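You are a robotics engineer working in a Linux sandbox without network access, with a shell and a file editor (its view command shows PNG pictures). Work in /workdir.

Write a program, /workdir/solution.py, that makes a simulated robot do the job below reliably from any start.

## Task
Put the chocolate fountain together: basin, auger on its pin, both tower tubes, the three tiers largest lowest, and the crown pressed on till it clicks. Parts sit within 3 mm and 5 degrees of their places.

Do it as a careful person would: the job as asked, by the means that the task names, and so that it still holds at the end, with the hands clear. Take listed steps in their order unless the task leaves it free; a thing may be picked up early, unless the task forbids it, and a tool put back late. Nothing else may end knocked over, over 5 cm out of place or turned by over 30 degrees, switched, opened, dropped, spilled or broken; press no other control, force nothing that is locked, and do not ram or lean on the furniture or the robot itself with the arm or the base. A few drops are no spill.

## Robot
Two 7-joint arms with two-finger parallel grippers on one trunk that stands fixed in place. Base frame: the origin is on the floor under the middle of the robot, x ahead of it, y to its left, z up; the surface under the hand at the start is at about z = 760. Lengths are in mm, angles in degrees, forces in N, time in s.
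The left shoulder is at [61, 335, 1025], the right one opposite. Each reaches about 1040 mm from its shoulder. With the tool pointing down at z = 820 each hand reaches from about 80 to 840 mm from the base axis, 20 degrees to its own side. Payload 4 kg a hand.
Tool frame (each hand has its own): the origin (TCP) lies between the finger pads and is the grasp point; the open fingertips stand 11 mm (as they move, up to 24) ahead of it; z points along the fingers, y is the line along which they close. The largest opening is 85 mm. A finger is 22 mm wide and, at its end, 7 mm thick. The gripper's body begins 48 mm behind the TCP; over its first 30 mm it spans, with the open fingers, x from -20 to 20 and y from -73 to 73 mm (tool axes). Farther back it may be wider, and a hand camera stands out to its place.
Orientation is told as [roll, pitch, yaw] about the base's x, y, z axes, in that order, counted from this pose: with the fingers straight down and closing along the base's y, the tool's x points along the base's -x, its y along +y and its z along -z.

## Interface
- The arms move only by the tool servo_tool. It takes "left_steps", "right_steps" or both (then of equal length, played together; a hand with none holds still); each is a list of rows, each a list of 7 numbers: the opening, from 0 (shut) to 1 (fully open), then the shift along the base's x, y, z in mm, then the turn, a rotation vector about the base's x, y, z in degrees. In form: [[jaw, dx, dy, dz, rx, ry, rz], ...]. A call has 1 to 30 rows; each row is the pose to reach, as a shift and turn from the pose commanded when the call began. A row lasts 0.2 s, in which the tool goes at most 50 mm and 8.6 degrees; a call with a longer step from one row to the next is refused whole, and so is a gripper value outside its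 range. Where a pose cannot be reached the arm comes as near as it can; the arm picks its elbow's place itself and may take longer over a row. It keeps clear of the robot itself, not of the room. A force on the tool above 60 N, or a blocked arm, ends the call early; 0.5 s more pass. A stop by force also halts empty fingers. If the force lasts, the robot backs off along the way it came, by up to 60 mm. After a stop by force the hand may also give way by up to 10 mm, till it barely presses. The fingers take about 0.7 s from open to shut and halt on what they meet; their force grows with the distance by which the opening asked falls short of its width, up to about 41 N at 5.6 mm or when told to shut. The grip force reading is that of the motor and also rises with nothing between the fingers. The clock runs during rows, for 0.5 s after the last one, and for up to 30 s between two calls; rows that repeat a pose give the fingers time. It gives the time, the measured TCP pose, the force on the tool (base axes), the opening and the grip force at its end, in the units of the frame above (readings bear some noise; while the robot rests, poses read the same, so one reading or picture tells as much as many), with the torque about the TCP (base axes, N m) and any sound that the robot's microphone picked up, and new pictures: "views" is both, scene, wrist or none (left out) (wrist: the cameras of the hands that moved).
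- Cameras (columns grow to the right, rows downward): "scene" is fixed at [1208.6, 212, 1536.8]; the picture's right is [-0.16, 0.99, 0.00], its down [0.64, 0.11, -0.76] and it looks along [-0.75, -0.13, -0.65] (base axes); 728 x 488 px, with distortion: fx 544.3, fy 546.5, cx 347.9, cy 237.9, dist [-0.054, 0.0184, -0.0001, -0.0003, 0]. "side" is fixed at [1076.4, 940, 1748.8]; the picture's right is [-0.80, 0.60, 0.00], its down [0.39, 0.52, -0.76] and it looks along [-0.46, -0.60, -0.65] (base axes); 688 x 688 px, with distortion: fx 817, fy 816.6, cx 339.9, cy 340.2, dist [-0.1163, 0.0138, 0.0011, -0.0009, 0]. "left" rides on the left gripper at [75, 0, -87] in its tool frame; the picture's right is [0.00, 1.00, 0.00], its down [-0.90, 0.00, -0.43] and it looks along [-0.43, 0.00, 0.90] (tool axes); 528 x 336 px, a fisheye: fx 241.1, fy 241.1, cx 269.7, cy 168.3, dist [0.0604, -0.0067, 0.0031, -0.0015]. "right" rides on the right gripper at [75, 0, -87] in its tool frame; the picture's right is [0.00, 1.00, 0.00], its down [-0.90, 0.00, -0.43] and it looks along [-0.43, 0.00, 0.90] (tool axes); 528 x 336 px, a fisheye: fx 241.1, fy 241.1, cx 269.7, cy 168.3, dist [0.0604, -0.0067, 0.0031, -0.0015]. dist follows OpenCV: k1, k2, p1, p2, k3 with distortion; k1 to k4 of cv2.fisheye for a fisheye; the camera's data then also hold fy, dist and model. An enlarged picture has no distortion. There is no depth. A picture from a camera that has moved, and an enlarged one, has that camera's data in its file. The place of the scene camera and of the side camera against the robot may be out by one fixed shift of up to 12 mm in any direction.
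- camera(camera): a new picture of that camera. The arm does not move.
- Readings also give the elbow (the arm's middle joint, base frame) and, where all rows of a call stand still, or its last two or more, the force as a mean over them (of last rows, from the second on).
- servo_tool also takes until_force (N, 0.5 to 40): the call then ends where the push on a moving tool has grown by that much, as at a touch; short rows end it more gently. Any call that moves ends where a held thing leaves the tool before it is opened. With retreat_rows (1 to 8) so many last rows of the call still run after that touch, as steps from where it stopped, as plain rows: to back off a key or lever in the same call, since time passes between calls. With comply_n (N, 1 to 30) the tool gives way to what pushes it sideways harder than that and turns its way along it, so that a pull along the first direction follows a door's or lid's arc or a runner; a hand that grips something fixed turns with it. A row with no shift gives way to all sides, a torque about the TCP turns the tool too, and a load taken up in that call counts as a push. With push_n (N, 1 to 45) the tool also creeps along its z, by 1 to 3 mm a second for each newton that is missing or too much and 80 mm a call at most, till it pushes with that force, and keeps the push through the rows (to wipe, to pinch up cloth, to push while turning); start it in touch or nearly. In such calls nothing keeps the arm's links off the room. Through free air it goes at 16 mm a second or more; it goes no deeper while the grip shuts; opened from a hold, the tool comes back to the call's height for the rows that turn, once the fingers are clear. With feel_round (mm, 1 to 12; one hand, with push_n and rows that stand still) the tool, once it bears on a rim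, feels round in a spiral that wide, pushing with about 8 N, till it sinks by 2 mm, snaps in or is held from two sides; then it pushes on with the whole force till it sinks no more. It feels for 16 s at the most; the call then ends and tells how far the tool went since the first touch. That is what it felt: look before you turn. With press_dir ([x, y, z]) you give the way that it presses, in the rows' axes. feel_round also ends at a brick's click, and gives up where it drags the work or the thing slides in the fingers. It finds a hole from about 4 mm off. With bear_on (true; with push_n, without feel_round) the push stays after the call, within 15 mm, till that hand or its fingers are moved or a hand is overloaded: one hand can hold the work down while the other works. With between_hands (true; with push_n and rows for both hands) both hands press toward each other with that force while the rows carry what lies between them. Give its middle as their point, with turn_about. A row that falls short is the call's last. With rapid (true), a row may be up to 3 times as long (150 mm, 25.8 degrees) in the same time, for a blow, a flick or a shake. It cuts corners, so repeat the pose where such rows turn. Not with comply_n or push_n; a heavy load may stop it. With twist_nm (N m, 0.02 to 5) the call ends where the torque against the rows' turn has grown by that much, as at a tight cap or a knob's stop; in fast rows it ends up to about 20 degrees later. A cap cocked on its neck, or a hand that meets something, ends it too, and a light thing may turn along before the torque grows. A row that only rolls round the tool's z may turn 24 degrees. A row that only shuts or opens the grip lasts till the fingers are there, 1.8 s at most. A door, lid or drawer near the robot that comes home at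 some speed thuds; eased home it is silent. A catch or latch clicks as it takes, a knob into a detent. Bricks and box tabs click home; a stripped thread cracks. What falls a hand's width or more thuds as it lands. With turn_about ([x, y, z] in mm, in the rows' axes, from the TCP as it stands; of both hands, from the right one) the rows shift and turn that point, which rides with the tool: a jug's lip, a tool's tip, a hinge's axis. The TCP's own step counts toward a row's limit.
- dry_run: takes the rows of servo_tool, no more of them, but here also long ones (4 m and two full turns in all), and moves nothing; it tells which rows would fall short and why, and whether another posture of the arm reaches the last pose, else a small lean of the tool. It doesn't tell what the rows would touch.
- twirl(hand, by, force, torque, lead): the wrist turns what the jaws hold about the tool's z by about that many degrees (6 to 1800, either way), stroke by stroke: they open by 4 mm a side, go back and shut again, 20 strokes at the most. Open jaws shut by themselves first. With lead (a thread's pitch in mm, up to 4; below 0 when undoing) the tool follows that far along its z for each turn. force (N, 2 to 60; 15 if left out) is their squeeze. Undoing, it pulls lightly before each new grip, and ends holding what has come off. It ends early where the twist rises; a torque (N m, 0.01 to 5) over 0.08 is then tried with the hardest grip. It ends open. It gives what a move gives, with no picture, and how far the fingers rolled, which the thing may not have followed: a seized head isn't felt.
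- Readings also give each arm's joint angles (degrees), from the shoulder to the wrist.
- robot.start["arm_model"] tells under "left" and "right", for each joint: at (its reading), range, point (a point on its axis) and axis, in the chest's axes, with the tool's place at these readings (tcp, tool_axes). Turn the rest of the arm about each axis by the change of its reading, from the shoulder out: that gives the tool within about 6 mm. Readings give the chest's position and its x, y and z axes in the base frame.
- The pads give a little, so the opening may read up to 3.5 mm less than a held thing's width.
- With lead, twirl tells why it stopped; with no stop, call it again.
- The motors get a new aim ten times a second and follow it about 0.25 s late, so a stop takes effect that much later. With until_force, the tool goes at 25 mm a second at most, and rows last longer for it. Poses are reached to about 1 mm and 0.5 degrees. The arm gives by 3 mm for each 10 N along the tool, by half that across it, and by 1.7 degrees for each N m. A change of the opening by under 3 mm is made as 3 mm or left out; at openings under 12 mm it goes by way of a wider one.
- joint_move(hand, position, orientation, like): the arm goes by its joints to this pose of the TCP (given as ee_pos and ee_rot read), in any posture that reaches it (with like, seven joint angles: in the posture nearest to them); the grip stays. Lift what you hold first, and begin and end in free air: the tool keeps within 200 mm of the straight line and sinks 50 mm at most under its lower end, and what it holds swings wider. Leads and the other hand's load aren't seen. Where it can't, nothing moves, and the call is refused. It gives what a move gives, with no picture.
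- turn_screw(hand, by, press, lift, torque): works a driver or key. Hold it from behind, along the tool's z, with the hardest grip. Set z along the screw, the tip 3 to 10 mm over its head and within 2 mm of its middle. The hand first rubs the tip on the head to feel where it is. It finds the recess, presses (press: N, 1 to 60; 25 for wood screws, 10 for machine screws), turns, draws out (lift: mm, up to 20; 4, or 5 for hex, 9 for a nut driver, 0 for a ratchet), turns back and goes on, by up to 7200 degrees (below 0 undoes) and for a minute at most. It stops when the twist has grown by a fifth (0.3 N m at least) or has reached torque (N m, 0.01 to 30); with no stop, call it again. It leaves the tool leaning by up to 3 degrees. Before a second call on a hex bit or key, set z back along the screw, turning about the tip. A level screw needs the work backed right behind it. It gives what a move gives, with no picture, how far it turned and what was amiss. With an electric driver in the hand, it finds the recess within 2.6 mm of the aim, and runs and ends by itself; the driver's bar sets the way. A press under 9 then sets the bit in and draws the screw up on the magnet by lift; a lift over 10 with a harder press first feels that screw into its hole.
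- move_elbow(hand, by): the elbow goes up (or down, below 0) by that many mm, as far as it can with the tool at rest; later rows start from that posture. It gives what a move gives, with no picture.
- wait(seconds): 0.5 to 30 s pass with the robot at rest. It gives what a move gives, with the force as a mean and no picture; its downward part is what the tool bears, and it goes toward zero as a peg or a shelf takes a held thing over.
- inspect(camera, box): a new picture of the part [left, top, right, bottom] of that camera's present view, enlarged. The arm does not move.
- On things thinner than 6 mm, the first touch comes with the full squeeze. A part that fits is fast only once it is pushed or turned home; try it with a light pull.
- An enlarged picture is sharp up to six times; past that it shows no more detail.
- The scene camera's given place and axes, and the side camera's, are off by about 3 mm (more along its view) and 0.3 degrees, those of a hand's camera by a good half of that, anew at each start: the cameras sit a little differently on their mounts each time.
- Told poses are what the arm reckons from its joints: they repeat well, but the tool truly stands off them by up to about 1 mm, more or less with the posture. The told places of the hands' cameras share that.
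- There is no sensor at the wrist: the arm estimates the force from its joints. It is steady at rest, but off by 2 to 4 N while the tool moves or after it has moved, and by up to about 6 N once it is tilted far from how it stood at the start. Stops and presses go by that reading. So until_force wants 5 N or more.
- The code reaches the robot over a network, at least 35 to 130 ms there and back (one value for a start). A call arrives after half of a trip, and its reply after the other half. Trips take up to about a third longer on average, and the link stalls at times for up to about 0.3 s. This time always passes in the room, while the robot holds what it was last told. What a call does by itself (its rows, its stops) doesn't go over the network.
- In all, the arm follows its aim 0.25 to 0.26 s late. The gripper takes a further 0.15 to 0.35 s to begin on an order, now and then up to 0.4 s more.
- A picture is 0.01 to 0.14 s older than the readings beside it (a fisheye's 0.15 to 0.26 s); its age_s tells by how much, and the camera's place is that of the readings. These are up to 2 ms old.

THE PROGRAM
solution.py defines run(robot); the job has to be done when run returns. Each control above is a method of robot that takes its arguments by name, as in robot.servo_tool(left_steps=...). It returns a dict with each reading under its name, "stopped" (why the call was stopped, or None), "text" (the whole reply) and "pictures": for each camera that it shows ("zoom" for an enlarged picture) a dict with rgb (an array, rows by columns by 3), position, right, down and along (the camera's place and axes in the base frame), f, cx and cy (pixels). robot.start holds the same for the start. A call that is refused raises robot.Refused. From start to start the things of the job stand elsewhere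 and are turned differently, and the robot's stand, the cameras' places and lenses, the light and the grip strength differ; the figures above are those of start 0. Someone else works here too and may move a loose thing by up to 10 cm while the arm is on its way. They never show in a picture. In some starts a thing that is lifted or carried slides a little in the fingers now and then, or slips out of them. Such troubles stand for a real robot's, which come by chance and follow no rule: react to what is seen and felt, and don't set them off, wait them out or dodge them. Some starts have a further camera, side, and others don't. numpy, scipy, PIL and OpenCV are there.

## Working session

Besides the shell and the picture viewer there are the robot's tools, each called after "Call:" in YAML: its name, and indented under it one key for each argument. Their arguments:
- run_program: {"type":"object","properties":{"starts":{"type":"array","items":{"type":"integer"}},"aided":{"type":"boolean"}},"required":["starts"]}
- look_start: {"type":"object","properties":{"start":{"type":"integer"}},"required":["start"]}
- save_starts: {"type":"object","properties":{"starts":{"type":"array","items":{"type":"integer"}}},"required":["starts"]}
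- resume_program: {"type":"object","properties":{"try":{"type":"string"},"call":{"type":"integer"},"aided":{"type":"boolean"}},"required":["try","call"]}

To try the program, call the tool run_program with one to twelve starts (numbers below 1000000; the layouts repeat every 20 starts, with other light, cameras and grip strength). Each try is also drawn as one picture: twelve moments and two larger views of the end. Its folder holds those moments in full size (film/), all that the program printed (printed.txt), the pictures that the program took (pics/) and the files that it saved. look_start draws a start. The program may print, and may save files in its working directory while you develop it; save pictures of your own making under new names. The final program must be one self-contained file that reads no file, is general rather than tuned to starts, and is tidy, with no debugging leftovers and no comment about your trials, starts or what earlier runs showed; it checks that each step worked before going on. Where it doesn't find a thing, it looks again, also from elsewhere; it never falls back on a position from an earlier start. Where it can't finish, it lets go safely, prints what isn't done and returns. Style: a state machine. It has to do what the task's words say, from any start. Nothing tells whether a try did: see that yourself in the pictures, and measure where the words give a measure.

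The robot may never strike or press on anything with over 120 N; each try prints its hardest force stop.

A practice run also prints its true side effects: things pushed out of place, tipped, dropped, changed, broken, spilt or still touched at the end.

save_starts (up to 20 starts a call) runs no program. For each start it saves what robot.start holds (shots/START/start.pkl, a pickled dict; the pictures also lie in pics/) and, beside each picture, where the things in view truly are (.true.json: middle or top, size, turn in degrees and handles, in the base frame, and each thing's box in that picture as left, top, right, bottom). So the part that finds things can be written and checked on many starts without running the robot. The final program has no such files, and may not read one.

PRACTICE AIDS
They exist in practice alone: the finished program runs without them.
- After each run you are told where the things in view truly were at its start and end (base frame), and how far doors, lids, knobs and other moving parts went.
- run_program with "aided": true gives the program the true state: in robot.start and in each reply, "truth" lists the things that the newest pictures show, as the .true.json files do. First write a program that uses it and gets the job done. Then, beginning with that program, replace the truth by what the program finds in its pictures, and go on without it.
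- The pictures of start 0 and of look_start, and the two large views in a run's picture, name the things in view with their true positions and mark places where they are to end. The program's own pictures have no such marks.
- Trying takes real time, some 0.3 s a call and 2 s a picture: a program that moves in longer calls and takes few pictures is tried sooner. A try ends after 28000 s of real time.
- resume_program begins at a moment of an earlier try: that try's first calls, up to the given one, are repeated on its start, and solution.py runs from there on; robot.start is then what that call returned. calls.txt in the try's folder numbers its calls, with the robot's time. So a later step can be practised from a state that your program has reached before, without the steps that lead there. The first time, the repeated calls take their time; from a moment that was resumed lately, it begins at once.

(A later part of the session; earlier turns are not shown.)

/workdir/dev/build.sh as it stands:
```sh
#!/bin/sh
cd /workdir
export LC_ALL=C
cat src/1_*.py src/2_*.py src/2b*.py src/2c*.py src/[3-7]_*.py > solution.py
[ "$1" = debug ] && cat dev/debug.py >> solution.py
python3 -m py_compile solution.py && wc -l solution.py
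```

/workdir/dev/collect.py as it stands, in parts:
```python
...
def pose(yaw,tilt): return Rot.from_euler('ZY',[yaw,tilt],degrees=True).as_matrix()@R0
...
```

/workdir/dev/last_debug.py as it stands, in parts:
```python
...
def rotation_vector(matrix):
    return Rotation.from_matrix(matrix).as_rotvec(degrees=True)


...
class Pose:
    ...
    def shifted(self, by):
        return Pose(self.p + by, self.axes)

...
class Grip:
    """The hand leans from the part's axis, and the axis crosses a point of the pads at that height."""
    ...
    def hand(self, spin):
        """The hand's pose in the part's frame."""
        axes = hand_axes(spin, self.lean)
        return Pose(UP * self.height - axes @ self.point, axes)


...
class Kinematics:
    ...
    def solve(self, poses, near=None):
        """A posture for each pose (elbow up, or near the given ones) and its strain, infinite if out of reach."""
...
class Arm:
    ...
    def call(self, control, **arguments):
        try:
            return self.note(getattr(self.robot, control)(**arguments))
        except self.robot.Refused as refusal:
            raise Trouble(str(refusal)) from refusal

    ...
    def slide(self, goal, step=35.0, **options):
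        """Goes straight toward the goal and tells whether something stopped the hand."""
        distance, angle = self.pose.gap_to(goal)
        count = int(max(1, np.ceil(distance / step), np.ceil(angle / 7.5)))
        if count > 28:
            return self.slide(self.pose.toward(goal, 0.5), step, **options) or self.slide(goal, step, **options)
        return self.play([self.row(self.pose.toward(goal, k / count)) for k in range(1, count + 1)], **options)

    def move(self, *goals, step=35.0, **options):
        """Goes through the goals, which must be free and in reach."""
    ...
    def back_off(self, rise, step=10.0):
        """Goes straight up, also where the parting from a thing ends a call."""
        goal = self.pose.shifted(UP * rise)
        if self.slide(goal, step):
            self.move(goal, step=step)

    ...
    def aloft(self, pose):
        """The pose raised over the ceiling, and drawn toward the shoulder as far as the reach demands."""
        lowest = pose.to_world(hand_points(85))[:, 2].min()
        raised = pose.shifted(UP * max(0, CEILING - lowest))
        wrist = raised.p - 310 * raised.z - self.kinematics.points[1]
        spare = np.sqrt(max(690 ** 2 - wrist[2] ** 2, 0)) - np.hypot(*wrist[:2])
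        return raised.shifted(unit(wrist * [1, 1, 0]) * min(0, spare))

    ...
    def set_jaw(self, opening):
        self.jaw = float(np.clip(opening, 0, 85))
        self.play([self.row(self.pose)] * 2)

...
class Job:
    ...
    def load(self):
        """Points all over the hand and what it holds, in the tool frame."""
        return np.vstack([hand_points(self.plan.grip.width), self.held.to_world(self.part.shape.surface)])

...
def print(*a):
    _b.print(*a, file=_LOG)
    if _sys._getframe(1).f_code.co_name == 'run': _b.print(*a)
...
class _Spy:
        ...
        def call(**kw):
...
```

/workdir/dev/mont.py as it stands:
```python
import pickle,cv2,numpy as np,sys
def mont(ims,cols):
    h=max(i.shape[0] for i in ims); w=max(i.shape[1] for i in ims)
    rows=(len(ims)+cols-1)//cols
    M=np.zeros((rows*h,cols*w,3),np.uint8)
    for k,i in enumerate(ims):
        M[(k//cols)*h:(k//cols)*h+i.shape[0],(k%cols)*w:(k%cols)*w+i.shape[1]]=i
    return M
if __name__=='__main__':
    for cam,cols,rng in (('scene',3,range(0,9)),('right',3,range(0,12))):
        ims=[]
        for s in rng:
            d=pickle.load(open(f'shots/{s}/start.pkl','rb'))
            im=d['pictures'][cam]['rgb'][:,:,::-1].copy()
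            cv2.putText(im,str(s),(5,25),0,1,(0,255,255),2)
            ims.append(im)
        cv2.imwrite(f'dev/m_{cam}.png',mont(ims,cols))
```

```bash
cd /workdir && cat dev/debug.py dev/load.py dev/fits.py dev/hullview.py dev/press.py; ls runs; free -m; df -h /workdir | tail -1
```

```text
# ---- development logging
import time as _time, sys as _sys, pickle as _pickle
np.set_printoptions(precision=2, suppress=True, linewidth=200)
import builtins as _b
_LOG = open('log.txt', 'w', buffering=1)
def print(*a):
    _b.print(*a, file=_LOG)
    if _sys._getframe(1).f_code.co_name == 'run': _b.print(*a)
_TRUTH = {}; _FITS = []; _T = [0.0]; _JOB = []
_NAMES = {id(BASE): 'chocolate fountain base', id(PIN): 'chocolate fountain base', id(BASIN): 'fountain basin', id(AUGER): 'auger', id(WIDE_TUBE): 'wide tower tube',
          id(NARROW_TUBE): 'narrow tower tube', id(LARGE_TIER): 'large fountain tier', id(MEDIUM_TIER): 'medium fountain tier', id(SMALL_TIER): 'small fountain tier', id(CROWN): 'fountain crown'}
class _Spy:
    def __init__(s, r): s.r = r; s.start = r.start; s.Refused = r.Refused; s.n = 0
    def __getattr__(s, name):
        def call(**kw):
            s.n += 1
            try: o = getattr(s.r, name)(**kw)
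            except s.r.Refused as e:
                print(f'   #{s.n} {name} REFUSED {e}'); raise
            for t in o.get('truth') or []: _TRUTH[t['name']] = t
            _T[0] = o.get('time', _T[0])
            extra = [l.replace('the force on the tool changed by as much as was asked', 'touch').split('; the commanded')[0][:170] for l in o['text'].split('\n') if l and not l.startswith(('left_', 'right_', 'time', 'chest', 'left joints', 'right joints', 'every row', 'truth', 'picture'))]
            if name not in ('inspect', 'camera') and (extra or o.get('stopped') or 'push_n' in kw):
                h = 'left' if 'left_steps' in kw or kw.get('hand') == 'left' else 'right'
                print(f'   #{s.n} {name}', o.get(h + '_ee_pos'), 'F', o.get(h + '_force'), 'w', o.get(h + '_grip_width'), extra)
            return o
        return call
_fit0 = fit
def fit(views, shape, guesses, shifts, spread, others=(), axes=None, tries=6):
    pose, match = _fit0(views, shape, guesses, shifts, spread, others, axes, tries)
    who = _sys._getframe(1).f_code.co_name; name = _NAMES.get(id(shape), '?'); t = _TRUTH.get(name)
    mid = pose.to_world(UP * shape.height / 2)
    if shape is not PIN and (who != 'measure' or match > 0.25):
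        line = f'   {who} {name[:11]} m={match:.2f} mid={mid} tilt={angle_between(pose.z, UP):.1f}'
        line += f' moved={mid - guesses[0].to_world(UP * shape.height / 2)}' if who != 'measure' else ''
        if t and np.linalg.norm(mid - t['centre']) < 30: line += f" err={mid - t['centre']} ttilt={t['tilt']}" + (f" dyaw={wrap(pose.yaw - t['yaw']):.1f}" if shape is AUGER else '')
        print(line)
    if shape is not PIN and (who != 'measure' or match > 0.25):
      for v in views:
        _FITS.append(dict(who=who, hands=[(h.p, h.axes, o) for h, o in v.in_the_way], n=_JOB[0].n, name=name, pic=dict(v.picture, rgb=cv2.imencode('.jpg', v.picture['rgb'], [1, 97])[1]), camera=(v.camera.p, v.camera.axes), hand=(v.hand.p, v.hand.axes), opening=v.in_the_way[0][1],
                          pose=(pose.p, pose.axes), guess=(guesses[0].p, guesses[0].axes), match=match, truth=t, others=[(_NAMES[id(s)], p.p, p.axes) for s, p in others]))
    return pose, match
_plan0 = make_plan
def make_plan(arm, part, room, seat, yaws):
    p = _plan0(arm, part, room, seat, yaws)
    print('   plan', arm.side, p and (p.grip, p.opening, round(p.yaw), p.pick_posture.round(), p.place_posture.round(), round(p.cost, 1)))
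    return p
def _log(name):
    f = getattr(Job, name)
    def g(self, *a):
        if name in ('approach', 'survey', 'recover', 'press', 'finish'): print(f'{name} {self.part.name if self.todo else ""} t={_T[0]} #{_JOB[0].n}')
        r = f(self, *a)
        if name == 'calibrate': print('   calibrate', a[0].side, r, a[0].mount.p, round(self.pin_yaw, 1))
        if name == 'lower': print(f'   lowered {self.height_over_seat():.1f}', self.arm.joints)
        return r
    setattr(Job, name, g)
for _n in ('survey', 'approach', 'lower', 'recover', 'press', 'finish', 'calibrate'): _log(_n)
_hull0 = Room.take_hull
def _hull(self, survey):
    _hull0(self, survey)
    _pickle.dump(dict(views=[(v.picture, (v.camera.p, v.camera.axes), (v.hand.p, v.hand.axes), v.in_the_way[0][1]) for v in survey.views],
                      things={k: (_NAMES[id(s)], p.p, p.axes) for k, (s, p) in self.things.items()}, truth=dict(_TRUTH)), open(f'survey{_JOB[0].n}.pkl', 'wb'))
Room.take_hull = _hull
def _verdict(spy):
    spy.camera(camera='scene')
    b = _TRUTH.get('chocolate fountain base')
    if not b: return
    out = []
    for p in PARTS:
        t = _TRUTH.get(_NAMES[id(p.shape)]); d = np.array(t['centre']) - [*b['centre'][:2], TABLE + p.seat + p.shape.height / 2]
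        if np.hypot(*d[:2]) > 2.5 or abs(d[2]) > 1.6 or t['tilt'] > 3: out.append(f"{p.name} {d} {t['tilt']}")
    print('VERDICT', out or 'ok')
def run(robot):
    spy = _Spy(robot); _JOB.append(spy)
    try: Job(spy).run()
    finally:
        _verdict(spy)
        _pickle.dump(_FITS, open('fits.pkl', 'wb')); print('\n' * 0 + 'calls', spy.n, 'time', _T[0], 'cpu', round(_time.process_time()))
import pickle,glob,sys,os,numpy as np,cv2
sys.path.insert(0,'/workdir/dev')
from mont import mont
for f in sorted(glob.glob('/workdir/src/*.py')): exec(compile(open(f).read(),f,'exec'),globals())
np.set_printoptions(precision=2,suppress=True,linewidth=160)
STARTS=(21,24,26,28,30,31,35,36)
def data(s): return pickle.load(open(f'/workdir/runs/009_start{s}/data.pkl','rb'))
def told(pic): return Pose(pic['position'],np.stack([pic['right'],pic['down'],pic['along']],1))
def handpose(pos,rot): return Pose(pos,Rotation.from_euler('xyz',rot,degrees=True).as_matrix()@FINGERS_DOWN)
def view_of(r,fix=None):
    H=handpose(r['pos'],r['rot']); C=told(r['pic'])
    if fix is not None: C=H@fix[r['hand']]@H.inverse()@C
    return View(r['pic'],C,H,r['w'])
def draw(view,shape,pose,others=(),im=None,scale=1):
    if im is None: im=cv2.resize(view.picture['rgb'][:,:,::-1].copy(),None,fx=scale,fy=scale,interpolation=cv2.INTER_CUBIC)
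    P,_=visible_outline(view,shape,pose,others)
    for u in (view.project(pose.to_world(P))+.5)*scale-.5: cv2.circle(im,(int(u[0]*16),int(u[1]*16)),14,(0,200,0),-1,cv2.LINE_AA,4)
    return im
SH={'fountain basin':'BASIN','large fountain tier':'LARGE_TIER','medium fountain tier':'MEDIUM_TIER','small fountain tier':'SMALL_TIER','fountain crown':'CROWN','wide tower tube':'WIDE_TUBE','narrow tower tube':'NARROW_TUBE','auger':'AUGER'}
SH={k:globals()[v] for k,v in SH.items() if v in globals()}
CAM=Pose([75,0,-87])
def calib(s):
    f=f'/workdir/dev/fix{s}.pkl'
    if os.path.exists(f): return {h:Pose(*v) for h,v in pickle.load(open(f,'rb')).items()}
    D=data(s); B=np.array(D['T']['chocolate fountain base']['centre']); B[2]=760; out={}
    for h in SIDE:
        views=[view_of(r) for r in D['calib'] if r['hand']==h]; pose=Pose(B)
        def place(q,v): return v.hand@CAM.nudged(q[:6]).inverse().inverse().inverse().inverse()@Pose([0,0,0]) if 0 else v.hand@CAM@CAM.nudged(q[:6]).inverse()@v.hand.inverse()@pose.shifted(q[6:9])
        q,m=align([(v,*visible_outline(v,BASE,pose)) for v in views],place,[2,2,2,.2,.2,.2,3,3,.3],(3,3,3,2,2,2)+FINE)
        out[h]=CAM.nudged(q[:6])@CAM.inverse(); print(s,h,q,m)
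    pickle.dump({h:(v.p,v.axes) for h,v in out.items()},open(f,'wb')); return out
def true_pose(t):
    return Pose([*t['centre'][:2],t['foot_top_z'][0]],rotation([0,0,t['yaw']]))
import sys; sys.path.insert(0,'/workdir/dev')
from load import *
NAME={'chocolate fountain base':BASE,**SH}
def fits(run): return pickle.load(open(f'/workdir/runs/{run}/fits.pkl','rb'))
def fview(f):
    pic=dict(f['pic'],rgb=cv2.imdecode(f['pic']['rgb'],1))
    v=View(pic,Pose(*f['camera']),Pose(*f['hand']),f['opening'])
    if 'hands' in f: v.in_the_way=[(Pose(p,a),o) for p,a,o in f['hands']]
    return v
def fothers(f): return [(NAME[n],Pose(p,a)) for n,p,a in f['others']]
def fdraw(f,pose=None):
    v=fview(f); im=draw(v,NAME[f['name']],pose or Pose(*f['pose']),fothers(f))
    cv2.putText(im,f"{f['who']} {f['name']} {f['match']:.2f}",(4,18),0,0.6,(0,0,255),1)
    return im
if __name__=='__main__':
    F=fits(sys.argv[1]); sel=[f for f in F if sys.argv[2] in f['who'] and (len(sys.argv)<4 or sys.argv[3] in f['name'])]
    print(len(sel))
    ims=[cv2.resize(fdraw(f),(500,500),interpolation=cv2.INTER_AREA) for f in sel[:12]]
    while len(ims)%min(4,len(ims)): ims.append(ims[0]*0)
    n=min(4,len(ims))
    cv2.imwrite('/workdir/dev/e1.png',np.vstack([np.hstack(ims[i:i+n]) for i in range(0,len(ims),n)]))
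from fits import *
def load_survey(path):
    D=pickle.load(open(path,'rb'))
    views=[View(p,Pose(*c),Pose(*h),o) for p,c,h,o in D['views']]
    return D,Survey(views)
def hull_picture(S,solid,cell=6,k=1.2):
    laid=S.lay(TABLE+20,7,2.0)
    top=(solid*np.arange(1,solid.shape[2]+1)).max(2)*cell
    im=cv2.applyColorMap(np.uint8(np.clip(top*1.6,0,255)),cv2.COLORMAP_JET)*(top>0)[...,None]
    return cv2.resize(im,None,fx=cell*k,fy=cell*k,interpolation=cv2.INTER_NEAREST)
def ortho(S,z,k=1.2):
    xs=S.CORNER[0]+np.arange(int(780*k))/k; ys=S.CORNER[1]+np.arange(int(1524*k))/k
    P=np.dstack([*np.meshgrid(xs,ys,indexing='ij'),np.full((len(xs),len(ys)),z)])
    acc=0;W=0
    for v in S.views:
        w=cv2.resize(np.float32(v.shows(P[::8,::8])),P.shape[1::-1])/(1+((P[...,:2]-v.camera.p[:2])**2).sum(-1)/400**2)**8
        acc=acc+np.float32(sample(v.picture['rgb'],v.project(P)))*w[...,None]; W=W+w
    return np.uint8(acc/(W[...,None]+1e-9))[:,:,::-1]
if __name__=='__main__':
    D,S=load_survey(sys.argv[1]); solid=S.hull(6)
    a=ortho(S,784); b=hull_picture(S,solid)[:a.shape[0],:a.shape[1]]
    b=np.roll(b,(-3,-3),(0,1))
    cv2.imwrite('e1.png',np.vstack([a,np.uint8(a*.5+b*.5)]))
import numpy as np, cv2
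W,DX,DY=33,-2,1.5
def run(robot):
    ims=[]
    def note(r,tag):
        print(tag,r['right_ee_pos'],r['right_ee_rot'],r['right_force'],r['right_grip_width'],r.get('heard'),(r['stopped'] or '')[:60])
        if len(ims)<6: ims.append(robot.inspect(camera='left',box=[248,195,288,235])['pictures']['zoom']['rgb'][:,:,::-1])
        return r
    j=W/85
    robot.servo_tool(right_steps=[[j,DX,DY,0,0,0,0]]*3)
    note(robot.servo_tool(right_steps=[[j,0,0,-4*k,0,0,0] for k in range(1,7)],until_force=8),'touch')
    for f in (15,15,25,35,45):
        r=note(robot.servo_tool(right_steps=[[j,0,0,0,0,0,0]]*(2 if len(ims)==1 else 10),push_n=f,press_dir=[0,0,-1]),'push')
        if r.get('heard'): break
    robot.servo_tool(right_steps=[[j,0,0,10*k,0,0,0] for k in range(1,5)])
    while len(ims)<6: ims.append(ims[0]*0)
    cv2.imwrite('m.png',np.vstack([np.hstack(ims[:3]),np.hstack(ims[3:6])]))
002_start0
003_start4
004_start0
005_start0
006_start0
007_start0
007_start16
007_start4
008_start4
009_start21
009_start24
009_start26
009_start28
009_start30
009_start31
009_start34
009_start35
009_start36
009_start38
010_start38
011_start0
012_start41
012_start42
012_start43
012_start44
012_start45
012_start46
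012_start47
012_start50
012_start51
012_start54
012_start55
012_start56
013_start47
014_start47
015_start47
016_start47
               total        used        free      shared  buff/cache   available
Mem:            3984         334        3513          13         357        3649
Swap:              0           0           0
/dev/vda        252G  2.8G   79G   4% /
```

```bash
cd /workdir && ls runs/012_start54 runs/012_start54/pics | head -40; cat runs/012_start54/log.txt | head -120
```

```text
runs/012_start54:
calls.txt
film
film.png
fits.pkl
log.txt
pics
printed.txt
solution.py
survey122.pkl
survey272.pkl
survey346.pkl
survey420.pkl
survey494.pkl

runs/012_start54/pics:
000_left.json
000_left.png
000_right.json
000_right.png
000_scene.json
000_scene.png
000_side.json
000_side.png
008_left.json
008_left.png
012_left.json
012_left.png
015_left.json
015_left.png
019_left.json
019_left.png
023_left.json
023_left.png
026_left.json
026_left.png
032_right.json
032_right.png
036_right.json
036_right.png
survey basin t=0.0 #0
   find_base chocolate f m=0.71 mid=[503.78 -80.19 802.77] tilt=0.0 moved=[-2.22 -0.19  0.77] err=[-1.22 -0.19  0.77] ttilt=0
   calibrate left [505.11 -80.   759.67] [ 77.07   0.07 -88.68] -0.1
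   calibrate right [504.47 -79.54 760.1 ] [ 75.12  -1.18 -87.04] 1.4
   measure fountain ba m=0.89 mid=[525.11 181.63 778.14] tilt=0.0 err=[ 0.11 -0.37  0.14] ttilt=0
   measure large fount m=0.72 mid=[517.28 415.88 778.54] tilt=0.0 err=[ 0.28 -1.12 -0.46] ttilt=0
   measure medium foun m=0.28 mid=[516.58 417.11 780.68] tilt=0.0
   measure auger m=0.60 mid=[ 549.62 -267.99  841.93] tilt=0.0 err=[-0.38  1.01 -0.07] ttilt=0 dyaw=1.2
   measure fountain cr m=0.67 mid=[ 536.47 -517.55  771.38] tilt=0.0 err=[-0.53  1.45  0.38] ttilt=0
   measure wide tower  m=0.66 mid=[618.92 -34.74 798.34] tilt=0.0 err=[-1.08  0.26  0.34] ttilt=0
   measure medium foun m=0.65 mid=[ 426.11 -220.95  780.62] tilt=0.0 err=[-0.89  0.05  0.62] ttilt=0
   measure small fount m=0.39 mid=[ 424.83 -218.93  777.86] tilt=0.0
   measure small fount m=0.73 mid=[ 464.73 -335.    777.69] tilt=0.0 err=[-1.27  1.    0.69] ttilt=0
   measure narrow towe m=0.72 mid=[ 423.86 -511.06  804.23] tilt=0.0 err=[-0.14  0.94  0.23] ttilt=0
approach basin t=263.5 #122
   plan left (Grip(width=31, height=4.5, lean=0.0, across=0.0, back=0.0), 53.0, 1, array([ -1.,  47., -30.,  96.,  31.,  46.,  47.]), array([ 28.,  55., -31.,  66.,  27.,  66.,  29.]), np.float64(198.5))
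   still_there fountain ba m=0.89 mid=[524.92 182.6  777.86] tilt=0.0 moved=[-0.2   0.98 -0.28] err=[-0.08  0.6  -0.14] ttilt=0
   still_there fountain ba m=0.84 mid=[525.27 182.3  777.46] tilt=0.0 moved=[ 0.35 -0.31 -0.41] err=[ 0.27  0.3  -0.54] ttilt=0
   still_there fountain ba m=0.83 mid=[525.57 182.29 777.71] tilt=0.0 moved=[ 0.3  -0.01  0.26] err=[ 0.57  0.29 -0.29] ttilt=0
   check_tower chocolate f m=0.32 mid=[503.57 -79.2  802.28] tilt=0.0 moved=[-1.22  0.57  0.28] err=[-1.43  0.8   0.28] ttilt=0
   check_grip fountain ba m=0.63 mid=[503.88 -79.67 887.05] tilt=0.4 moved=[-0.3   0.09  0.14] err=[-0.12 -0.67  0.05] ttilt=0
   check_grip fountain ba m=0.63 mid=[503.88 -79.67 887.05] tilt=0.4 moved=[-0.46  5.29  1.27] err=[-0.12 -0.67  0.05] ttilt=0
   #151 servo_tool [505.4, -80.2, 838.4] F [1.8, -0.9, 0.2] w 30.4 ['stopped in row 7 (left hand): touch']
   lowered -0.2 [ 31.2  53.7 -25.   65.2  22.   65.8  32. ]
   verify fountain ba m=0.89 mid=[504.18 -79.87 827.37] tilt=0.0 moved=[-0.61 -0.1  -0.63] err=[ 0.18  0.13 -0.63] ttilt=0
approach auger t=318.5 #160
   plan right (Grip(width=8, height=122.5, lean=0.0, across=0.0, back=0.0), 30.0, 271, array([-12.,  35., -31.,  87.,  20.,  63.,  58.]), array([ 11.,  34., -31.,  78.,  18.,  73.,  33.]), np.float64(0.8))
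   still_there auger m=0.57 mid=[ 549.97 -268.65  841.88] tilt=0.0 moved=[ 0.35 -0.66 -0.06] err=[-0.03  0.35 -0.12] ttilt=0 dyaw=1.3
   still_there auger m=0.63 mid=[ 550.2  -268.49  841.76] tilt=0.0 moved=[ 0.23  0.16 -0.11] err=[ 0.2   0.51 -0.24] ttilt=0 dyaw=1.1
   still_there auger m=0.62 mid=[ 550.27 -268.83  841.49] tilt=0.0 moved=[ 0.07 -0.35 -0.28] err=[ 0.27  0.17 -0.51] ttilt=0 dyaw=1.1
   check_tower fountain ba m=0.70 mid=[504.75 -80.75 828.1 ] tilt=0.0 moved=[ 0.57 -0.88  0.73] err=[ 0.75 -0.75  0.1 ] ttilt=0
   check_grip auger m=0.63 mid=[504.88 -79.3  941.89] tilt=0.3 moved=[-0.18  0.36  0.21] err=[-0.12 -0.3  -0.11] ttilt=0 dyaw=-0.1
   check_grip auger m=0.63 mid=[504.88 -79.3  941.89] tilt=0.3 moved=[ 4.83 21.26 -4.59] err=[-0.12 -0.3  -0.11] ttilt=0 dyaw=-0.1
   #189 servo_tool [505.3, -80.4, 972.9] F [-3.8, 0.2, 1.3] w 7.6 ['stopped in row 5 (right hand): touch']
   lowered -0.1 [ 12.9  33.7 -27.7  77.7  15.3  72.5  35.7]
   verify auger m=0.66 mid=[504.63 -80.65 895.83] tilt=0.5 moved=[-0.16 -0.88 -0.17] err=[-0.37 -0.65 -0.17] ttilt=0 dyaw=0.0
approach wide tube t=371.9 #198
   plan right (Grip(width=38, height=52.5, lean=45, across=-11, back=0.0), 60.0, 1, array([-19.,  60., -49.,  93.,  -3.,  20.,  73.]), array([-31.,  47., -54., 114., -19.,  16.,  88.]), np.float64(203.6))
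   still_there wide tower  m=0.77 mid=[620.9  -35.33 798.82] tilt=0.0 moved=[ 1.99 -0.59  0.48] err=[ 0.9  -0.33  0.82] ttilt=0
   still_there wide tower  m=0.81 mid=[620.06 -34.97 798.91] tilt=0.0 moved=[-0.84  0.36  0.1 ] err=[0.06 0.03 0.91] ttilt=0
   #208 servo_tool [618.5, -42.6, 848.0] F [0.6, 3.2, 2.1] w 59.7 ['stopped in row 5 (right hand): touch']
wide tube: the right hand met something on its way
recover wide tube t=386.0 #208
survey wide tube t=387.9 #209
   find_base fountain ba m=0.77 mid=[503.83 -80.37 827.88] tilt=0.0 moved=[ 1.83 -0.37 -0.12] err=[-0.17 -0.37 -0.12] ttilt=0
   measure large fount m=0.71 mid=[517.53 416.37 778.76] tilt=0.0 err=[ 0.53 -0.63 -0.24] ttilt=0
   measure medium foun m=0.30 mid=[516.83 417.5  780.7 ] tilt=0.0
   measure fountain cr m=0.67 mid=[ 536.17 -517.49  771.29] tilt=0.0 err=[-0.83  1.51  0.29] ttilt=0
   measure medium foun m=0.75 mid=[ 425.94 -220.46  780.63] tilt=0.0 err=[-1.06  0.54  0.63] ttilt=0
   measure small fount m=0.38 mid=[ 425.96 -218.36  777.89] tilt=0.0
   measure small fount m=0.70 mid=[ 464.96 -334.62  777.69] tilt=0.0 err=[-1.04  1.38  0.69] ttilt=0
   measure narrow towe m=0.71 mid=[ 423.6  -510.97  804.43] tilt=0.0 err=[-0.4   1.03  0.43] ttilt=0
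   measure wide tower  m=0.65 mid=[618.92 -34.1  798.31] tilt=0.0 err=[-1.08  0.9   0.31] ttilt=0
approach wide tube t=528.5 #272
   plan right (Grip(width=38, height=52.5, lean=45, across=-11, back=0.0), 60.0, 211, array([-19.,  60., -49.,  93.,  -3.,  20.,  73.]), array([  43.,   55.,  -17.,   69.,   46.,   94., -143.]), np.float64(248.2))
   still_there wide tower  m=0.78 mid=[620.93 -35.1  798.73] tilt=0.0 moved=[ 2.01 -1.    0.42] err=[ 0.93 -0.1   0.73] ttilt=0
   still_there wide tower  m=0.80 mid=[620.27 -34.95 798.85] tilt=0.0 moved=[-0.66  0.16  0.12] err=[0.27 0.05 0.85] ttilt=0
   #282 servo_tool [619.2, -42.8, 847.1] F [-0.7, 2.0, 0.5] w 59.7 ['stopped in row 5 (right hand): touch']
wide tube: the right hand met something on its way
recover wide tube t=551.5 #282
survey wide tube t=553.5 #283
   find_base fountain ba m=0.77 mid=[503.62 -80.19 827.74] tilt=0.0 moved=[-0.38 -0.19 -0.26] err=[-0.38 -0.19 -0.26] ttilt=0
   measure wide tower  m=0.65 mid=[618.93 -34.47 798.28] tilt=0.0 err=[-1.07  0.53  0.28] ttilt=0
   measure large fount m=0.71 mid=[517.25 416.38 778.72] tilt=0.0 err=[ 0.25 -0.62 -0.28] ttilt=0
   measure medium foun m=0.29 mid=[516.57 417.52 780.69] tilt=0.0
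   measure fountain cr m=0.66 mid=[ 536.29 -517.19  771.49] tilt=0.0 err=[-0.71  1.81  0.49] ttilt=0
   measure medium foun m=0.74 mid=[ 425.52 -220.69  780.6 ] tilt=0.0 err=[-1.48  0.31  0.6 ] ttilt=0
   measure small fount m=0.40 mid=[ 425.49 -218.35  777.92] tilt=0.0
   measure small fount m=0.71 mid=[ 464.64 -334.61  777.73] tilt=0.0 err=[-1.36  1.39  0.73] ttilt=0
   measure narrow towe m=0.70 mid=[ 423.3  -510.7   804.35] tilt=0.0 err=[-0.7   1.3   0.35] ttilt=0
approach wide tube t=684.6 #346
   plan right (Grip(width=38, height=52.5, lean=45, across=-11, back=0.0), 60.0, 1, array([-19.,  60., -49.,  93.,  -3.,  20.,  73.]), array([-31.,  47., -54., 115., -20.,  16.,  88.]), np.float64(204.0))
   still_there wide tower  m=0.77 mid=[621.04 -35.31 798.79] tilt=0.0 moved=[ 2.11 -0.83  0.51] err=[ 1.04 -0.31  0.79] ttilt=0
   still_there wide tower  m=0.81 mid=[620.34 -34.88 798.84] tilt=0.0 moved=[-0.7   0.43  0.05] err=[0.34 0.12 0.84] ttilt=0
   #356 servo_tool [619.2, -42.3, 846.5] F [-1.6, 2.3, 1.1] w 59.7 ['stopped in row 5 (right hand): touch']
wide tube: the right hand met something on its way
recover wide tube t=706.4 #356
survey wide tube t=709.2 #357
   find_base fountain ba m=0.76 mid=[503.58 -80.73 827.87] tilt=0.0 moved=[ 1.58 -0.73 -0.13] err=[-0.42 -0.73 -0.13] ttilt=0
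   measure large fount m=0.70 mid=[517.46 416.61 778.71] tilt=0.0 err=[ 0.46 -0.39 -0.29] ttilt=0
   measure medium foun m=0.30 mid=[516.76 417.7  780.66] tilt=0.0
   measure fountain cr m=0.68 mid=[ 536.51 -517.55  771.33] tilt=0.0 err=[-0.49  1.45  0.33] ttilt=0
   measure wide tower  m=0.65 mid=[618.65 -34.18 798.28] tilt=0.0 err=[-1.35  0.82  0.28] ttilt=0
   measure medium foun m=0.66 mid=[ 425.96 -221.13  780.67] tilt=0.0 err=[-1.04 -0.13  0.67] ttilt=0
   measure small fount m=0.38 mid=[ 424.67 -219.11  777.85] tilt=0.0
   measure small fount m=0.73 mid=[ 464.69 -334.87  777.71] tilt=0.0 err=[-1.31  1.13  0.71] ttilt=0
   measure narrow towe m=0.70 mid=[ 423.56 -511.04  804.38] tilt=0.0 err=[-0.44  0.96  0.38] ttilt=0
approach wide tube t=843.8 #420
   plan right (Grip(width=38, height=52.5, lean=45, across=-11, back=0.0), 60.0, 1, array([-19.,  60., -49.,  93.,  -3.,  20.,  73.]), array([-31.,  47., -54., 115., -20.,  16.,  88.]), np.float64(202.2))
   still_there wide tower  m=0.78 mid=[620.92 -35.3  798.69] tilt=0.0 moved=[ 2.27 -1.12  0.4 ] err=[ 0.92 -0.3   0.69] ttilt=0
   still_there wide tower  m=0.81 mid=[620.32 -34.71 798.93] tilt=0.0 moved=[-0.6   0.59  0.25] err=[0.32 0.29 0.93] ttilt=0
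   #430 servo_tool [620.1, -42.0, 845.5] F [1.8, 3.6, 3.3] w 59.7 ['stopped in row 5 (right hand): touch']
wide tube: the right hand met something on its way
recover wide tube t=866.2 #430
survey wide tube t=868.9 #431
   find_base fountain ba m=0.78 mid=[503.42 -80.21 827.72] tilt=0.0 moved=[ 1.42 -0.21 -0.28] err=[-0.58 -0.21 -0.28] ttilt=0
   measure large fount m=0.70 mid=[517.24 415.99 778.6 ] tilt=0.0 err=[ 0.24 -1.01 -0.4 ] ttilt=0
   measure medium foun m=0.30 mid=[516.52 417.19 780.67] tilt=0.0
   measure fountain cr m=0.66 mid=[ 536.43 -517.47  771.37] tilt=0.0 err=[-0.57  1.53  0.37] ttilt=0
   measure medium foun m=0.74 mid=[ 425.62 -221.    780.57] tilt=0.0 err=[-1.38  0.    0.57] ttilt=0
   measure small fount m=0.39 mid=[ 425.65 -218.9   777.9 ] tilt=0.0
   measure narrow towe m=0.70 mid=[ 423.48 -510.76  804.43] tilt=0.0 err=[-0.52  1.24  0.43] ttilt=0
   measure wide tower  m=0.65 mid=[618.8  -34.42 798.31] tilt=0.0 err=[-1.2   0.58  0.31] ttilt=0
   measure small fount m=0.72 mid=[ 464.9  -335.08  777.72] tilt=0.0 err=[-1.1   0.92  0.72] ttilt=0
approach wide tube t=1013.3 #494
   plan right (Grip(width=38, height=52.5, lean=45, across=-11, back=0.0), 48.0, 241, array([-19.,  60., -49.,  93.,  -3.,  20.,  73.]), array([  42.,   44.,  -21.,   95.,   62.,   74., -139.]), np.float64(228.5))
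   still_there wide tower  m=0.77 mid=[620.98 -34.97 798.79] tilt=0.0 moved=[ 2.18 -0.55  0.48] err=[0.98 0.03 0.79] ttilt=0
   still_there wide tower  m=0.80 mid=[620.15 -34.75 798.88] tilt=0.0 moved=[-0.83  0.22  0.09] err=[0.15 0.25 0.88] ttilt=0
   #504 servo_tool [618.3, -42.9, 842.5] F [-3.5, 1.8, 1.5] w 48.1 ['stopped in row 5 (right hand): touch']
wide tube: the right hand met something on its way
recover wide tube t=1035.4 #504
finish wide tube t=1037.4 #505
Not done: wide tube, narrow tube, large tier, medium tier, small tier, crown
VERDICT ['wide tube [115.  45. -53.] 0', 'narrow tube [ -81. -432. -115.] 0', 'large tier [ 12. 497. -88.] 0', 'medium tier [ -78.  -141.  -125.5] 0', 'small tier [ -39.  -256.  -155.5] 0', 'crown [  32. -439. -192.] 0']
calls 508 time 1046.3 cpu 94
```

```bash
cd /workdir && ls shots shots/0 shots/0/pics 2>/dev/null | head -50; python3 - <<'E'
import json,glob,numpy as np
for s in range(20):
    T={}
    for f in glob.glob(f'/workdir/shots/{s}/**/*.true.json',recursive=True):
        d=json.load(open(f))
        for t in (d if isinstance(d,list) else d.get('things',d)):
            T[t['name']]=t
    b=np.array(T['chocolate fountain base']['centre'][:2])
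    out=[f'{s}: base {b}']
    for n,k in (('fountain basin','bas'),('auger','aug'),('wide tower tube','W'),('narrow tower tube','N'),('large fountain tier','L'),('medium fountain tier','M'),('small fountain tier','S'),('fountain crown','C')):
        t=T.get(n)
        if t: out.append(f"{k}{tuple(int(x) for x in np.array(t['centre'][:2])-b)}{'*' if t['tilt']>30 else ''}")
    print(' '.join(out))
    if s in(0,14): print([ (n,t['centre'],t.get('size')) for n,t in T.items() if 'fountain' not in n and 'tube' not in n])
E
```

```text
shots:
0
1
10
11
12
13
14
15
16
17
18
19
2
3
4
5
6
7
8
9

shots/0:
pics
start.pkl

shots/0/pics:
000_left.json
000_left.png
000_left.true.json
000_right.json
000_right.png
000_right.true.json
000_scene.json
000_scene.png
000_scene.true.json
000_side.json
000_side.png
000_side.true.json
0: base [505.  70.] bas(29, 238) aug(63, -147) W(15, -248) N(-2, -446) L(60, 456) M(-42, -144) S(67, -363) C(-80, -312)
[('auger', [568.0, -77.0, 842.0], [23.0, 23.0, 140.0]), ('spray bottle trigger', [728.0, -358.0, 985.0], None), ('drying stand', [573.0, -136.0, 773.0], [184.0, 60.0, 26.0]), ('spray bottle', [710.0, -390.0, 895.0], [111.0, 58.0, 270.0]), ('clear tape roll', [710.0, -150.0, 772.0], [100.0, 100.0, 24.0]), ('turntable plate', [762.0, 220.0, 871.0], None), ('brown tape roll', [695.0, -20.0, 772.0], [106.0, 106.0, 24.0])]
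1: base [505.  20.] bas(0, 226) aug(53, -148) W(35, -250) N(90, -343) L(-29, 452) M(-51, -147) S(-68, -271) C(-42, -449)
2: base [405.  70.] bas(14, 192) aug(69, -137) W(95, -331) N(-67, -352) L(-8, 469) M(-60, -160) S(-63, -271) C(35, -451)
3: base [455.  20.] bas(22, 224) aug(50, -141) W(61, -314) N(2, -429) L(-27, 518) M(-65, -151) S(-44, -277) C(-81, -410)
4: base [455.  20.] bas(8, 269) aug(59, -151) W(59, -211) N(59, -373)* L(-9, 494) M(-49, -161) S(-46, -281) C(8, -396)
5: base [405.  20.] bas(-37, 228) aug(69, -167) W(101, -368) N(-24, -277) L(29, 439) M(-95, -178) S(-22, -459) C(-47, -362)
6: base [405.  20.] bas(63, 192) aug(71, -174) W(66, -234) N(76, -317) L(23, 384) M(-45, -150) S(-56, -264) C(18, -402)
7: base [455.  70.] bas(32, 198) aug(65, -150) W(26, -404) N(89, -338) L(7, 474) M(-36, -152) S(-21, -257) C(-55, -368)
8: base [355.  70.] bas(6, 235) aug(61, -142) W(56, -202) N(-87, -450) L(-35, 442) M(-56, -165) S(-50, -265) C(26, -401)
9: base [455. -30.] bas(26, 216) aug(65, -150) W(65, -210) N(125, -331) L(-21, 509) M(-44, -153) S(-62, -298) C(-31, -455)
10: base [505. -30.] bas(-27, 192) aug(47, -146) W(32, -370) N(155, -313)* L(58, 395) M(-67, -152) S(-69, -283) C(-47, -459)
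11: base [555.  70.] bas(23, 255) aug(63, -119) W(62, -179) N(61, -239) L(19, 460) M(47, -422) S(-24, -267) C(-76, -382)
12: base [505.  70.] bas(-29, 225) aug(73, -143) W(69, -203) N(13, -340) L(43, 429) M(-29, -142) S(-67, -254) C(-89, -437)
13: base [455.  70.] bas(14, 262) aug(72, -145) W(43, -383) N(-38, -453) L(-11, 472) M(-42, -151) S(-72, -260) C(-54, -383)
14: base [505. -80.] bas(20, 262) aug(45, -189) W(115, 45) N(-81, -432) L(12, 497) M(-78, -141) S(-39, -256) C(32, -439)
[('auger', [550.0, -269.0, 842.0], [23.0, 23.0, 140.0]), ('turntable plate', [762.0, 70.0, 871.0], None), ('drying stand', [556.0, -329.0, 773.0], [184.0, 60.0, 26.0]), ('spray bottle trigger', [728.0, -508.0, 985.0], None), ('cake turntable', [762.0, 70.0, 807.0], [180.0, 180.0, 94.0]), ('spray bottle', [710.0, -540.0, 895.0], [111.0, 58.0, 270.0]), ('clear tape roll', [710.0, -300.0, 772.0], [100.0, 100.0, 24.0]), ('brown tape roll', [695.0, -170.0, 772.0], [106.0, 106.0, 24.0])]
15: base [405.  70.] bas(57, 171) aug(73, -168) W(70, -382) N(162, -295)* L(21, 376) M(-52, -153) S(-49, -318) C(-26, -457)
16: base [505.  70.] bas(6, 208) aug(72, -160) W(121, -356)* N(-81, -417) L(-6, 440) M(-60, -155) S(-66, -299) C(31, -453)
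17: base [455. 120.] bas(27, 215) aug(49, -174) W(-97, -439) N(-103, -261) L(7, 480) M(-82, -156) S(-98, -344) C(51, -413)
18: base [355.  70.] bas(10, 226) aug(65, -150) W(98, -337) N(39, -236) L(-17, 428) M(-67, -148) S(-50, -267) C(-27, -363)
19: base [405. -30.] bas(19, 182) aug(60, -145) W(57, -205) N(106, -331) L(15, 380) M(-43, -166) S(-44, -282) C(18, -420)
```

View /workdir/runs/012_start54/film.png

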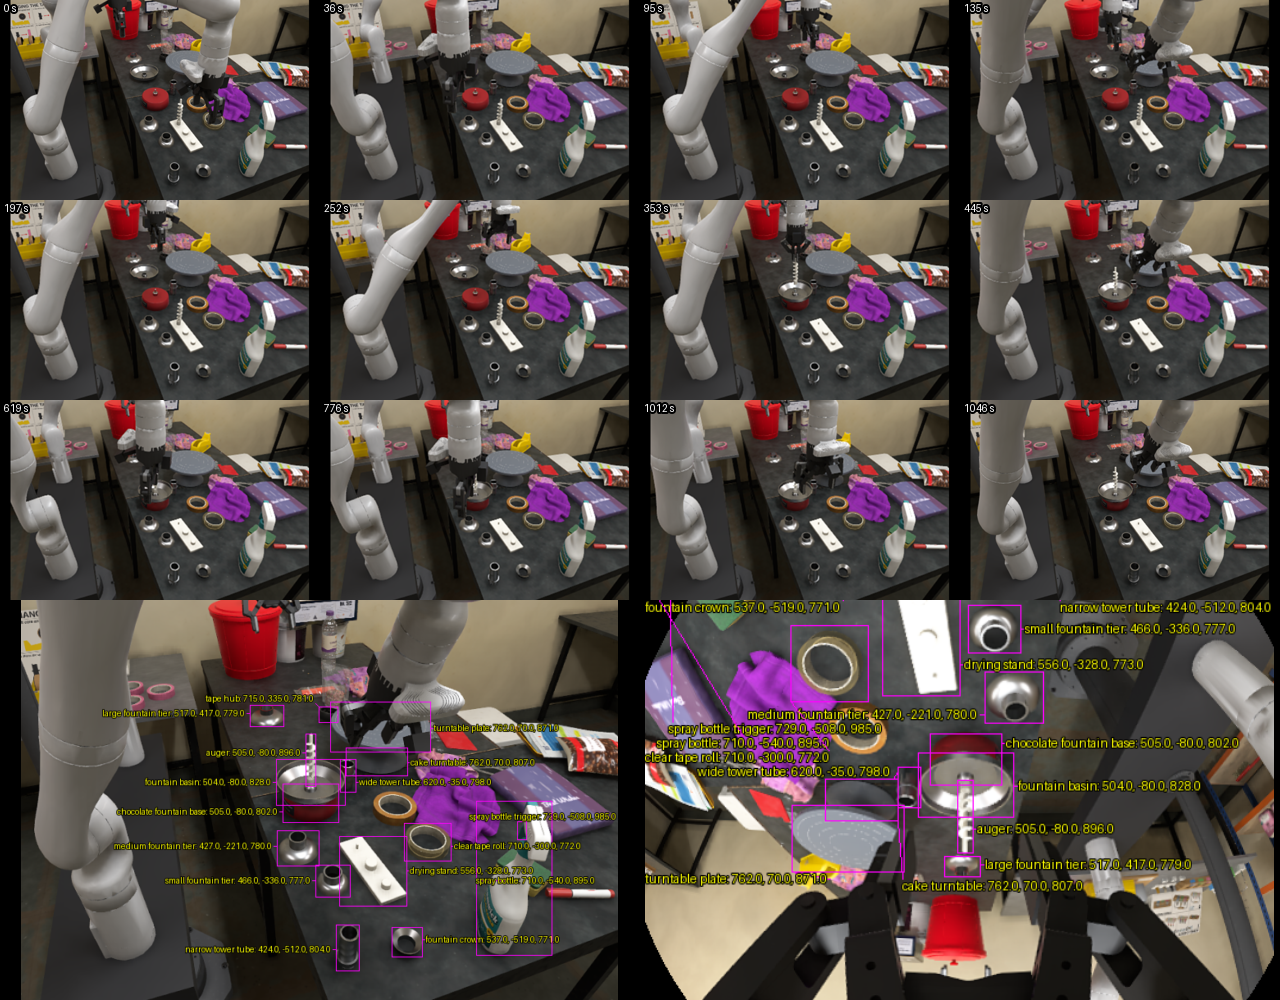

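```bash
cd /workdir && sed -n 478,492p runs/012_start47/calls.txt | cut -c1-200; cat > dev/press2.py <<'E'


import pickle
np.set_printoptions(precision=1, suppress=True, linewidth=200)
PRESS = Grip(39, CROWN.height + 11, 90, 0, 14)
def run(robot):
    class R:
        def __getattr__(s, n): return getattr(robot, n)
    r = R(); r.start = dict(pickle.load(open('/workdir/shots/7/start.pkl', 'rb')))
    r.start.update({k: v for k, v in robot.wait(seconds=0.5).items() if k != 'pictures'})
    arm = Arm(r, 'right'); ims = []
    def note(tag, pic=True):
        print(tag, arm.pose.p, rotation_vector(arm.pose.axes @ poses[k].axes.T), arm.force, arm.opening, arm.sounds)
        if pic and len(ims) < 6: ims.append(robot.inspect(camera='left', box=[228, 175, 308, 255])['pictures']['zoom']['rgb'][:, :, ::-1])
    crown = Pose([455 + DX, 70 + DY, TABLE + 193])
    poses = [crown @ PRESS.hand(spin) for spin in range(0, 360, 15)]
    postures, cost = arm.kinematics.solve(poses)
    cost += arm.kinematics.solve([arm.aloft(p) for p in poses], postures)[1]
    cost += [max(0, 4 * p.z[1] * SIDE[arm.side]) ** 3 for p in poses]
    k = cost.argmin(); print(cost, k, postures[k], poses[k].z)
    arm.fly(poses[k], postures[k]); note('aloft', False)
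    arm.set_jaw(PRESS.width)
    arm.move(poses[k].shifted(UP * 15), step=25); note('over')
    print(arm.slide(poses[k].shifted(-UP * 8), 4, until_force=8)); note('touch')
    for f in (15, 25, 35, 45):
        if 'snap' not in arm.sounds:
            o = arm.call('servo_tool', right_steps=[arm.row(arm.pose)] * 12, push_n=f, press_dir=[0, 0, -1]); note(f'push {f}')
            print([l for l in o['text'].split('\n') if not l.startswith(('left', 'right', 'chest', 'truth'))])
    o = arm.call('servo_tool', right_steps=[arm.row(arm.pose)] * 12, push_n=45, press_dir=[0, 0, -1]); note('push 45')
    arm.back_off(40); note('off')
    while len(ims) < 6: ims.append(ims[0] * 0)
    cv2.imwrite('m.png', np.vstack([np.hstack(ims[:3]), np.hstack(ims[3:6])]))
DX, DY = 1.5, -1.5
E
sh dev/build.sh && cat dev/press2.py >> solution.py && python3 -m py_compile solution.py
```

```text
478 811.4 s servo_tool
479 812.2 s servo_tool
480 813.1 s servo_tool
481 814.7 s servo_tool
482 816.2 s joint_move
483 817.3 s wait
484 817.4 s inspect
485 819.1 s servo_tool
486 820.3 s servo_tool
487 822.1 s servo_tool
488 825.1 s servo_tool
489 828.1 s servo_tool
490 831.1 s servo_tool
491 834.0 s servo_tool
492 837.1 s servo_tool
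1346 solution.py
```

Call:
resume_program:
  try: "012_start47"
  call: 486

```text
start 47: the program ran to its end; ended at 846 s after 17 calls; force stops 0; side effects: none; picture: runs/017_start47/film.png
truly, at the start (base frame, mm): fountain basin middle [487.0, 268.0, 778.0], turned -74.0 degrees; auger middle [520.0, -80.0, 842.0], turned -90.0 degrees; wide tower tube middle [481.0, -334.0, 798.0], turned 103.0 degrees; large fountain tier middle [462.0, 544.0, 779.0], turned 86.0 degrees; narrow tower tube middle [544.0, -268.0, 804.0], turned 105.0 degrees; medium fountain tier middle [419.0, -82.0, 780.0], turned -88.0 degrees; small fountain tier middle [434.0, -187.0, 777.0], turned -91.0 degrees; fountain crown middle [400.0, -298.0, 771.0], turned 16.0 degrees; spray bottle trigger middle [678.0, -358.0, 985.0], turned to -0.0 degrees (shut 0.0, open 20.0); chocolate fountain base middle [455.0, 70.0, 802.0], turned -90.0 degrees; spray bottle middle [660.0, -390.0, 895.0], turned -120.0 degrees; drying stand middle [520.0, -140.0, 773.0], turned -90.0 degrees; turntable plate middle [712.0, 220.0, 871.0], turned to -0.0 degrees (shut 0.0, open 360.0); clear tape roll middle [660.0, -150.0, 772.0], turned 110.0 degrees; brown tape roll middle [645.0, -20.0, 772.0], turned 110.0 degrees; cake turntable middle [712.0, 220.0, 807.0], turned 90.0 degrees
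truly, at the end (base frame, mm): fountain basin middle [455.0, 71.0, 828.0], turned -120.0 degrees; auger middle [455.0, 70.0, 896.0], turned -90.0 degrees; large fountain tier middle [455.0, 72.0, 866.0], turned 56.0 degrees; narrow tower tube middle [455.0, 71.0, 919.0], turned 165.0 degrees; medium fountain tier middle [455.0, 71.0, 906.0], turned -88.0 degrees; small fountain tier middle [454.0, 71.0, 933.0], turned -59.0 degrees; fountain crown middle [455.0, 71.0, 963.0], turned -13.0 degrees; chocolate fountain base middle [455.0, 70.0, 802.0], turned -90.0 degrees; brown tape roll middle [645.0, -20.0, 772.0], turned 110.0 degrees; drying stand middle [520.0, -140.0, 773.0], turned -90.0 degrees; turntable plate middle [712.0, 220.0, 871.0], turned to -0.0 degrees (shut 0.0, open 360.0); cake turntable middle [712.0, 220.0, 807.0], turned 90.0 degrees; clear tape roll middle [660.0, -150.0, 772.0], turned 110.0 degrees; tape hub middle [665.0, 485.0, 781.0], turned 120.0 degrees; large purple rag middle [815.0, -40.0, 773.0], its own corners [[850.0, 127.0, 778.0], [717.0, -54.0, 760.0], [802.0, -191.0, 766.0], [886.0, -36.0, 766.0]], 32% lying open
truly, parts that move: spray bottle trigger turns from 0 (shut) to 20 (open) degrees: -0 at the start, -0 to -0 on the way, -0 at the end; turntable plate turns from 0 (shut) to 360 (open) degrees: -0 at the start, -0 to -0 on the way, -0 at the end
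[ inf  inf  inf  inf  inf  inf  inf  inf  inf 31.8  9.8  2.9  6.4  inf  6.4  inf  5.7  inf  inf  0.2  0.1  inf  inf  inf] 20 [ -9.9  71.2 -45.4  78.1 -45.4  74.5 127.3] [-0.5  0.9 -0. ]
solution.py:1367: UserWarning: Gimbal lock detected. Setting third angle to zero since it is not possible to uniquely determine all angles.
  arm.fly(poses[k], postures[k]); note('aloft', False)
aloft [ 460.7   60.8 1114.9] [-0.   0.   0.3] [2.  1.  1.8] 45.2 
over [ 460.6   60.8 1000.8] [ 0.   0.  -0.3] [1.8 2.8 2.1] 39.3 
True
touch [461.5  60.8 985.8] [0.3 0.  0. ] [2.3 1.1 2.8] 39.3 
push 15 [461.5  61.2 985.5] [ 0.4 -0.1  0. ] [ 2.4 -0.7 15.3] 39.3 
['time: 835.4']
push 25 [461.6  61.6 985.1] [ 0.8 -0.1  0.1] [ 2.4 -2.1 25.2] 39.3 
['time: 838.4']
push 35 [461.6  61.4 984.3] [ 1.2 -0.1  0.2] [ 2.3 -4.  35. ] 39.3 snap
['time: 841.5', 'heard: snap']
push 45 [461.6  61.5 984.2] [1.5 0.  0.2] [ 2.4 -5.3 43.8] 39.3 snap
off [461.2  61.4 999. ] [-0.1 -0.1 -0.1] [1.4 1.8 1.1] 39.3 snap
```

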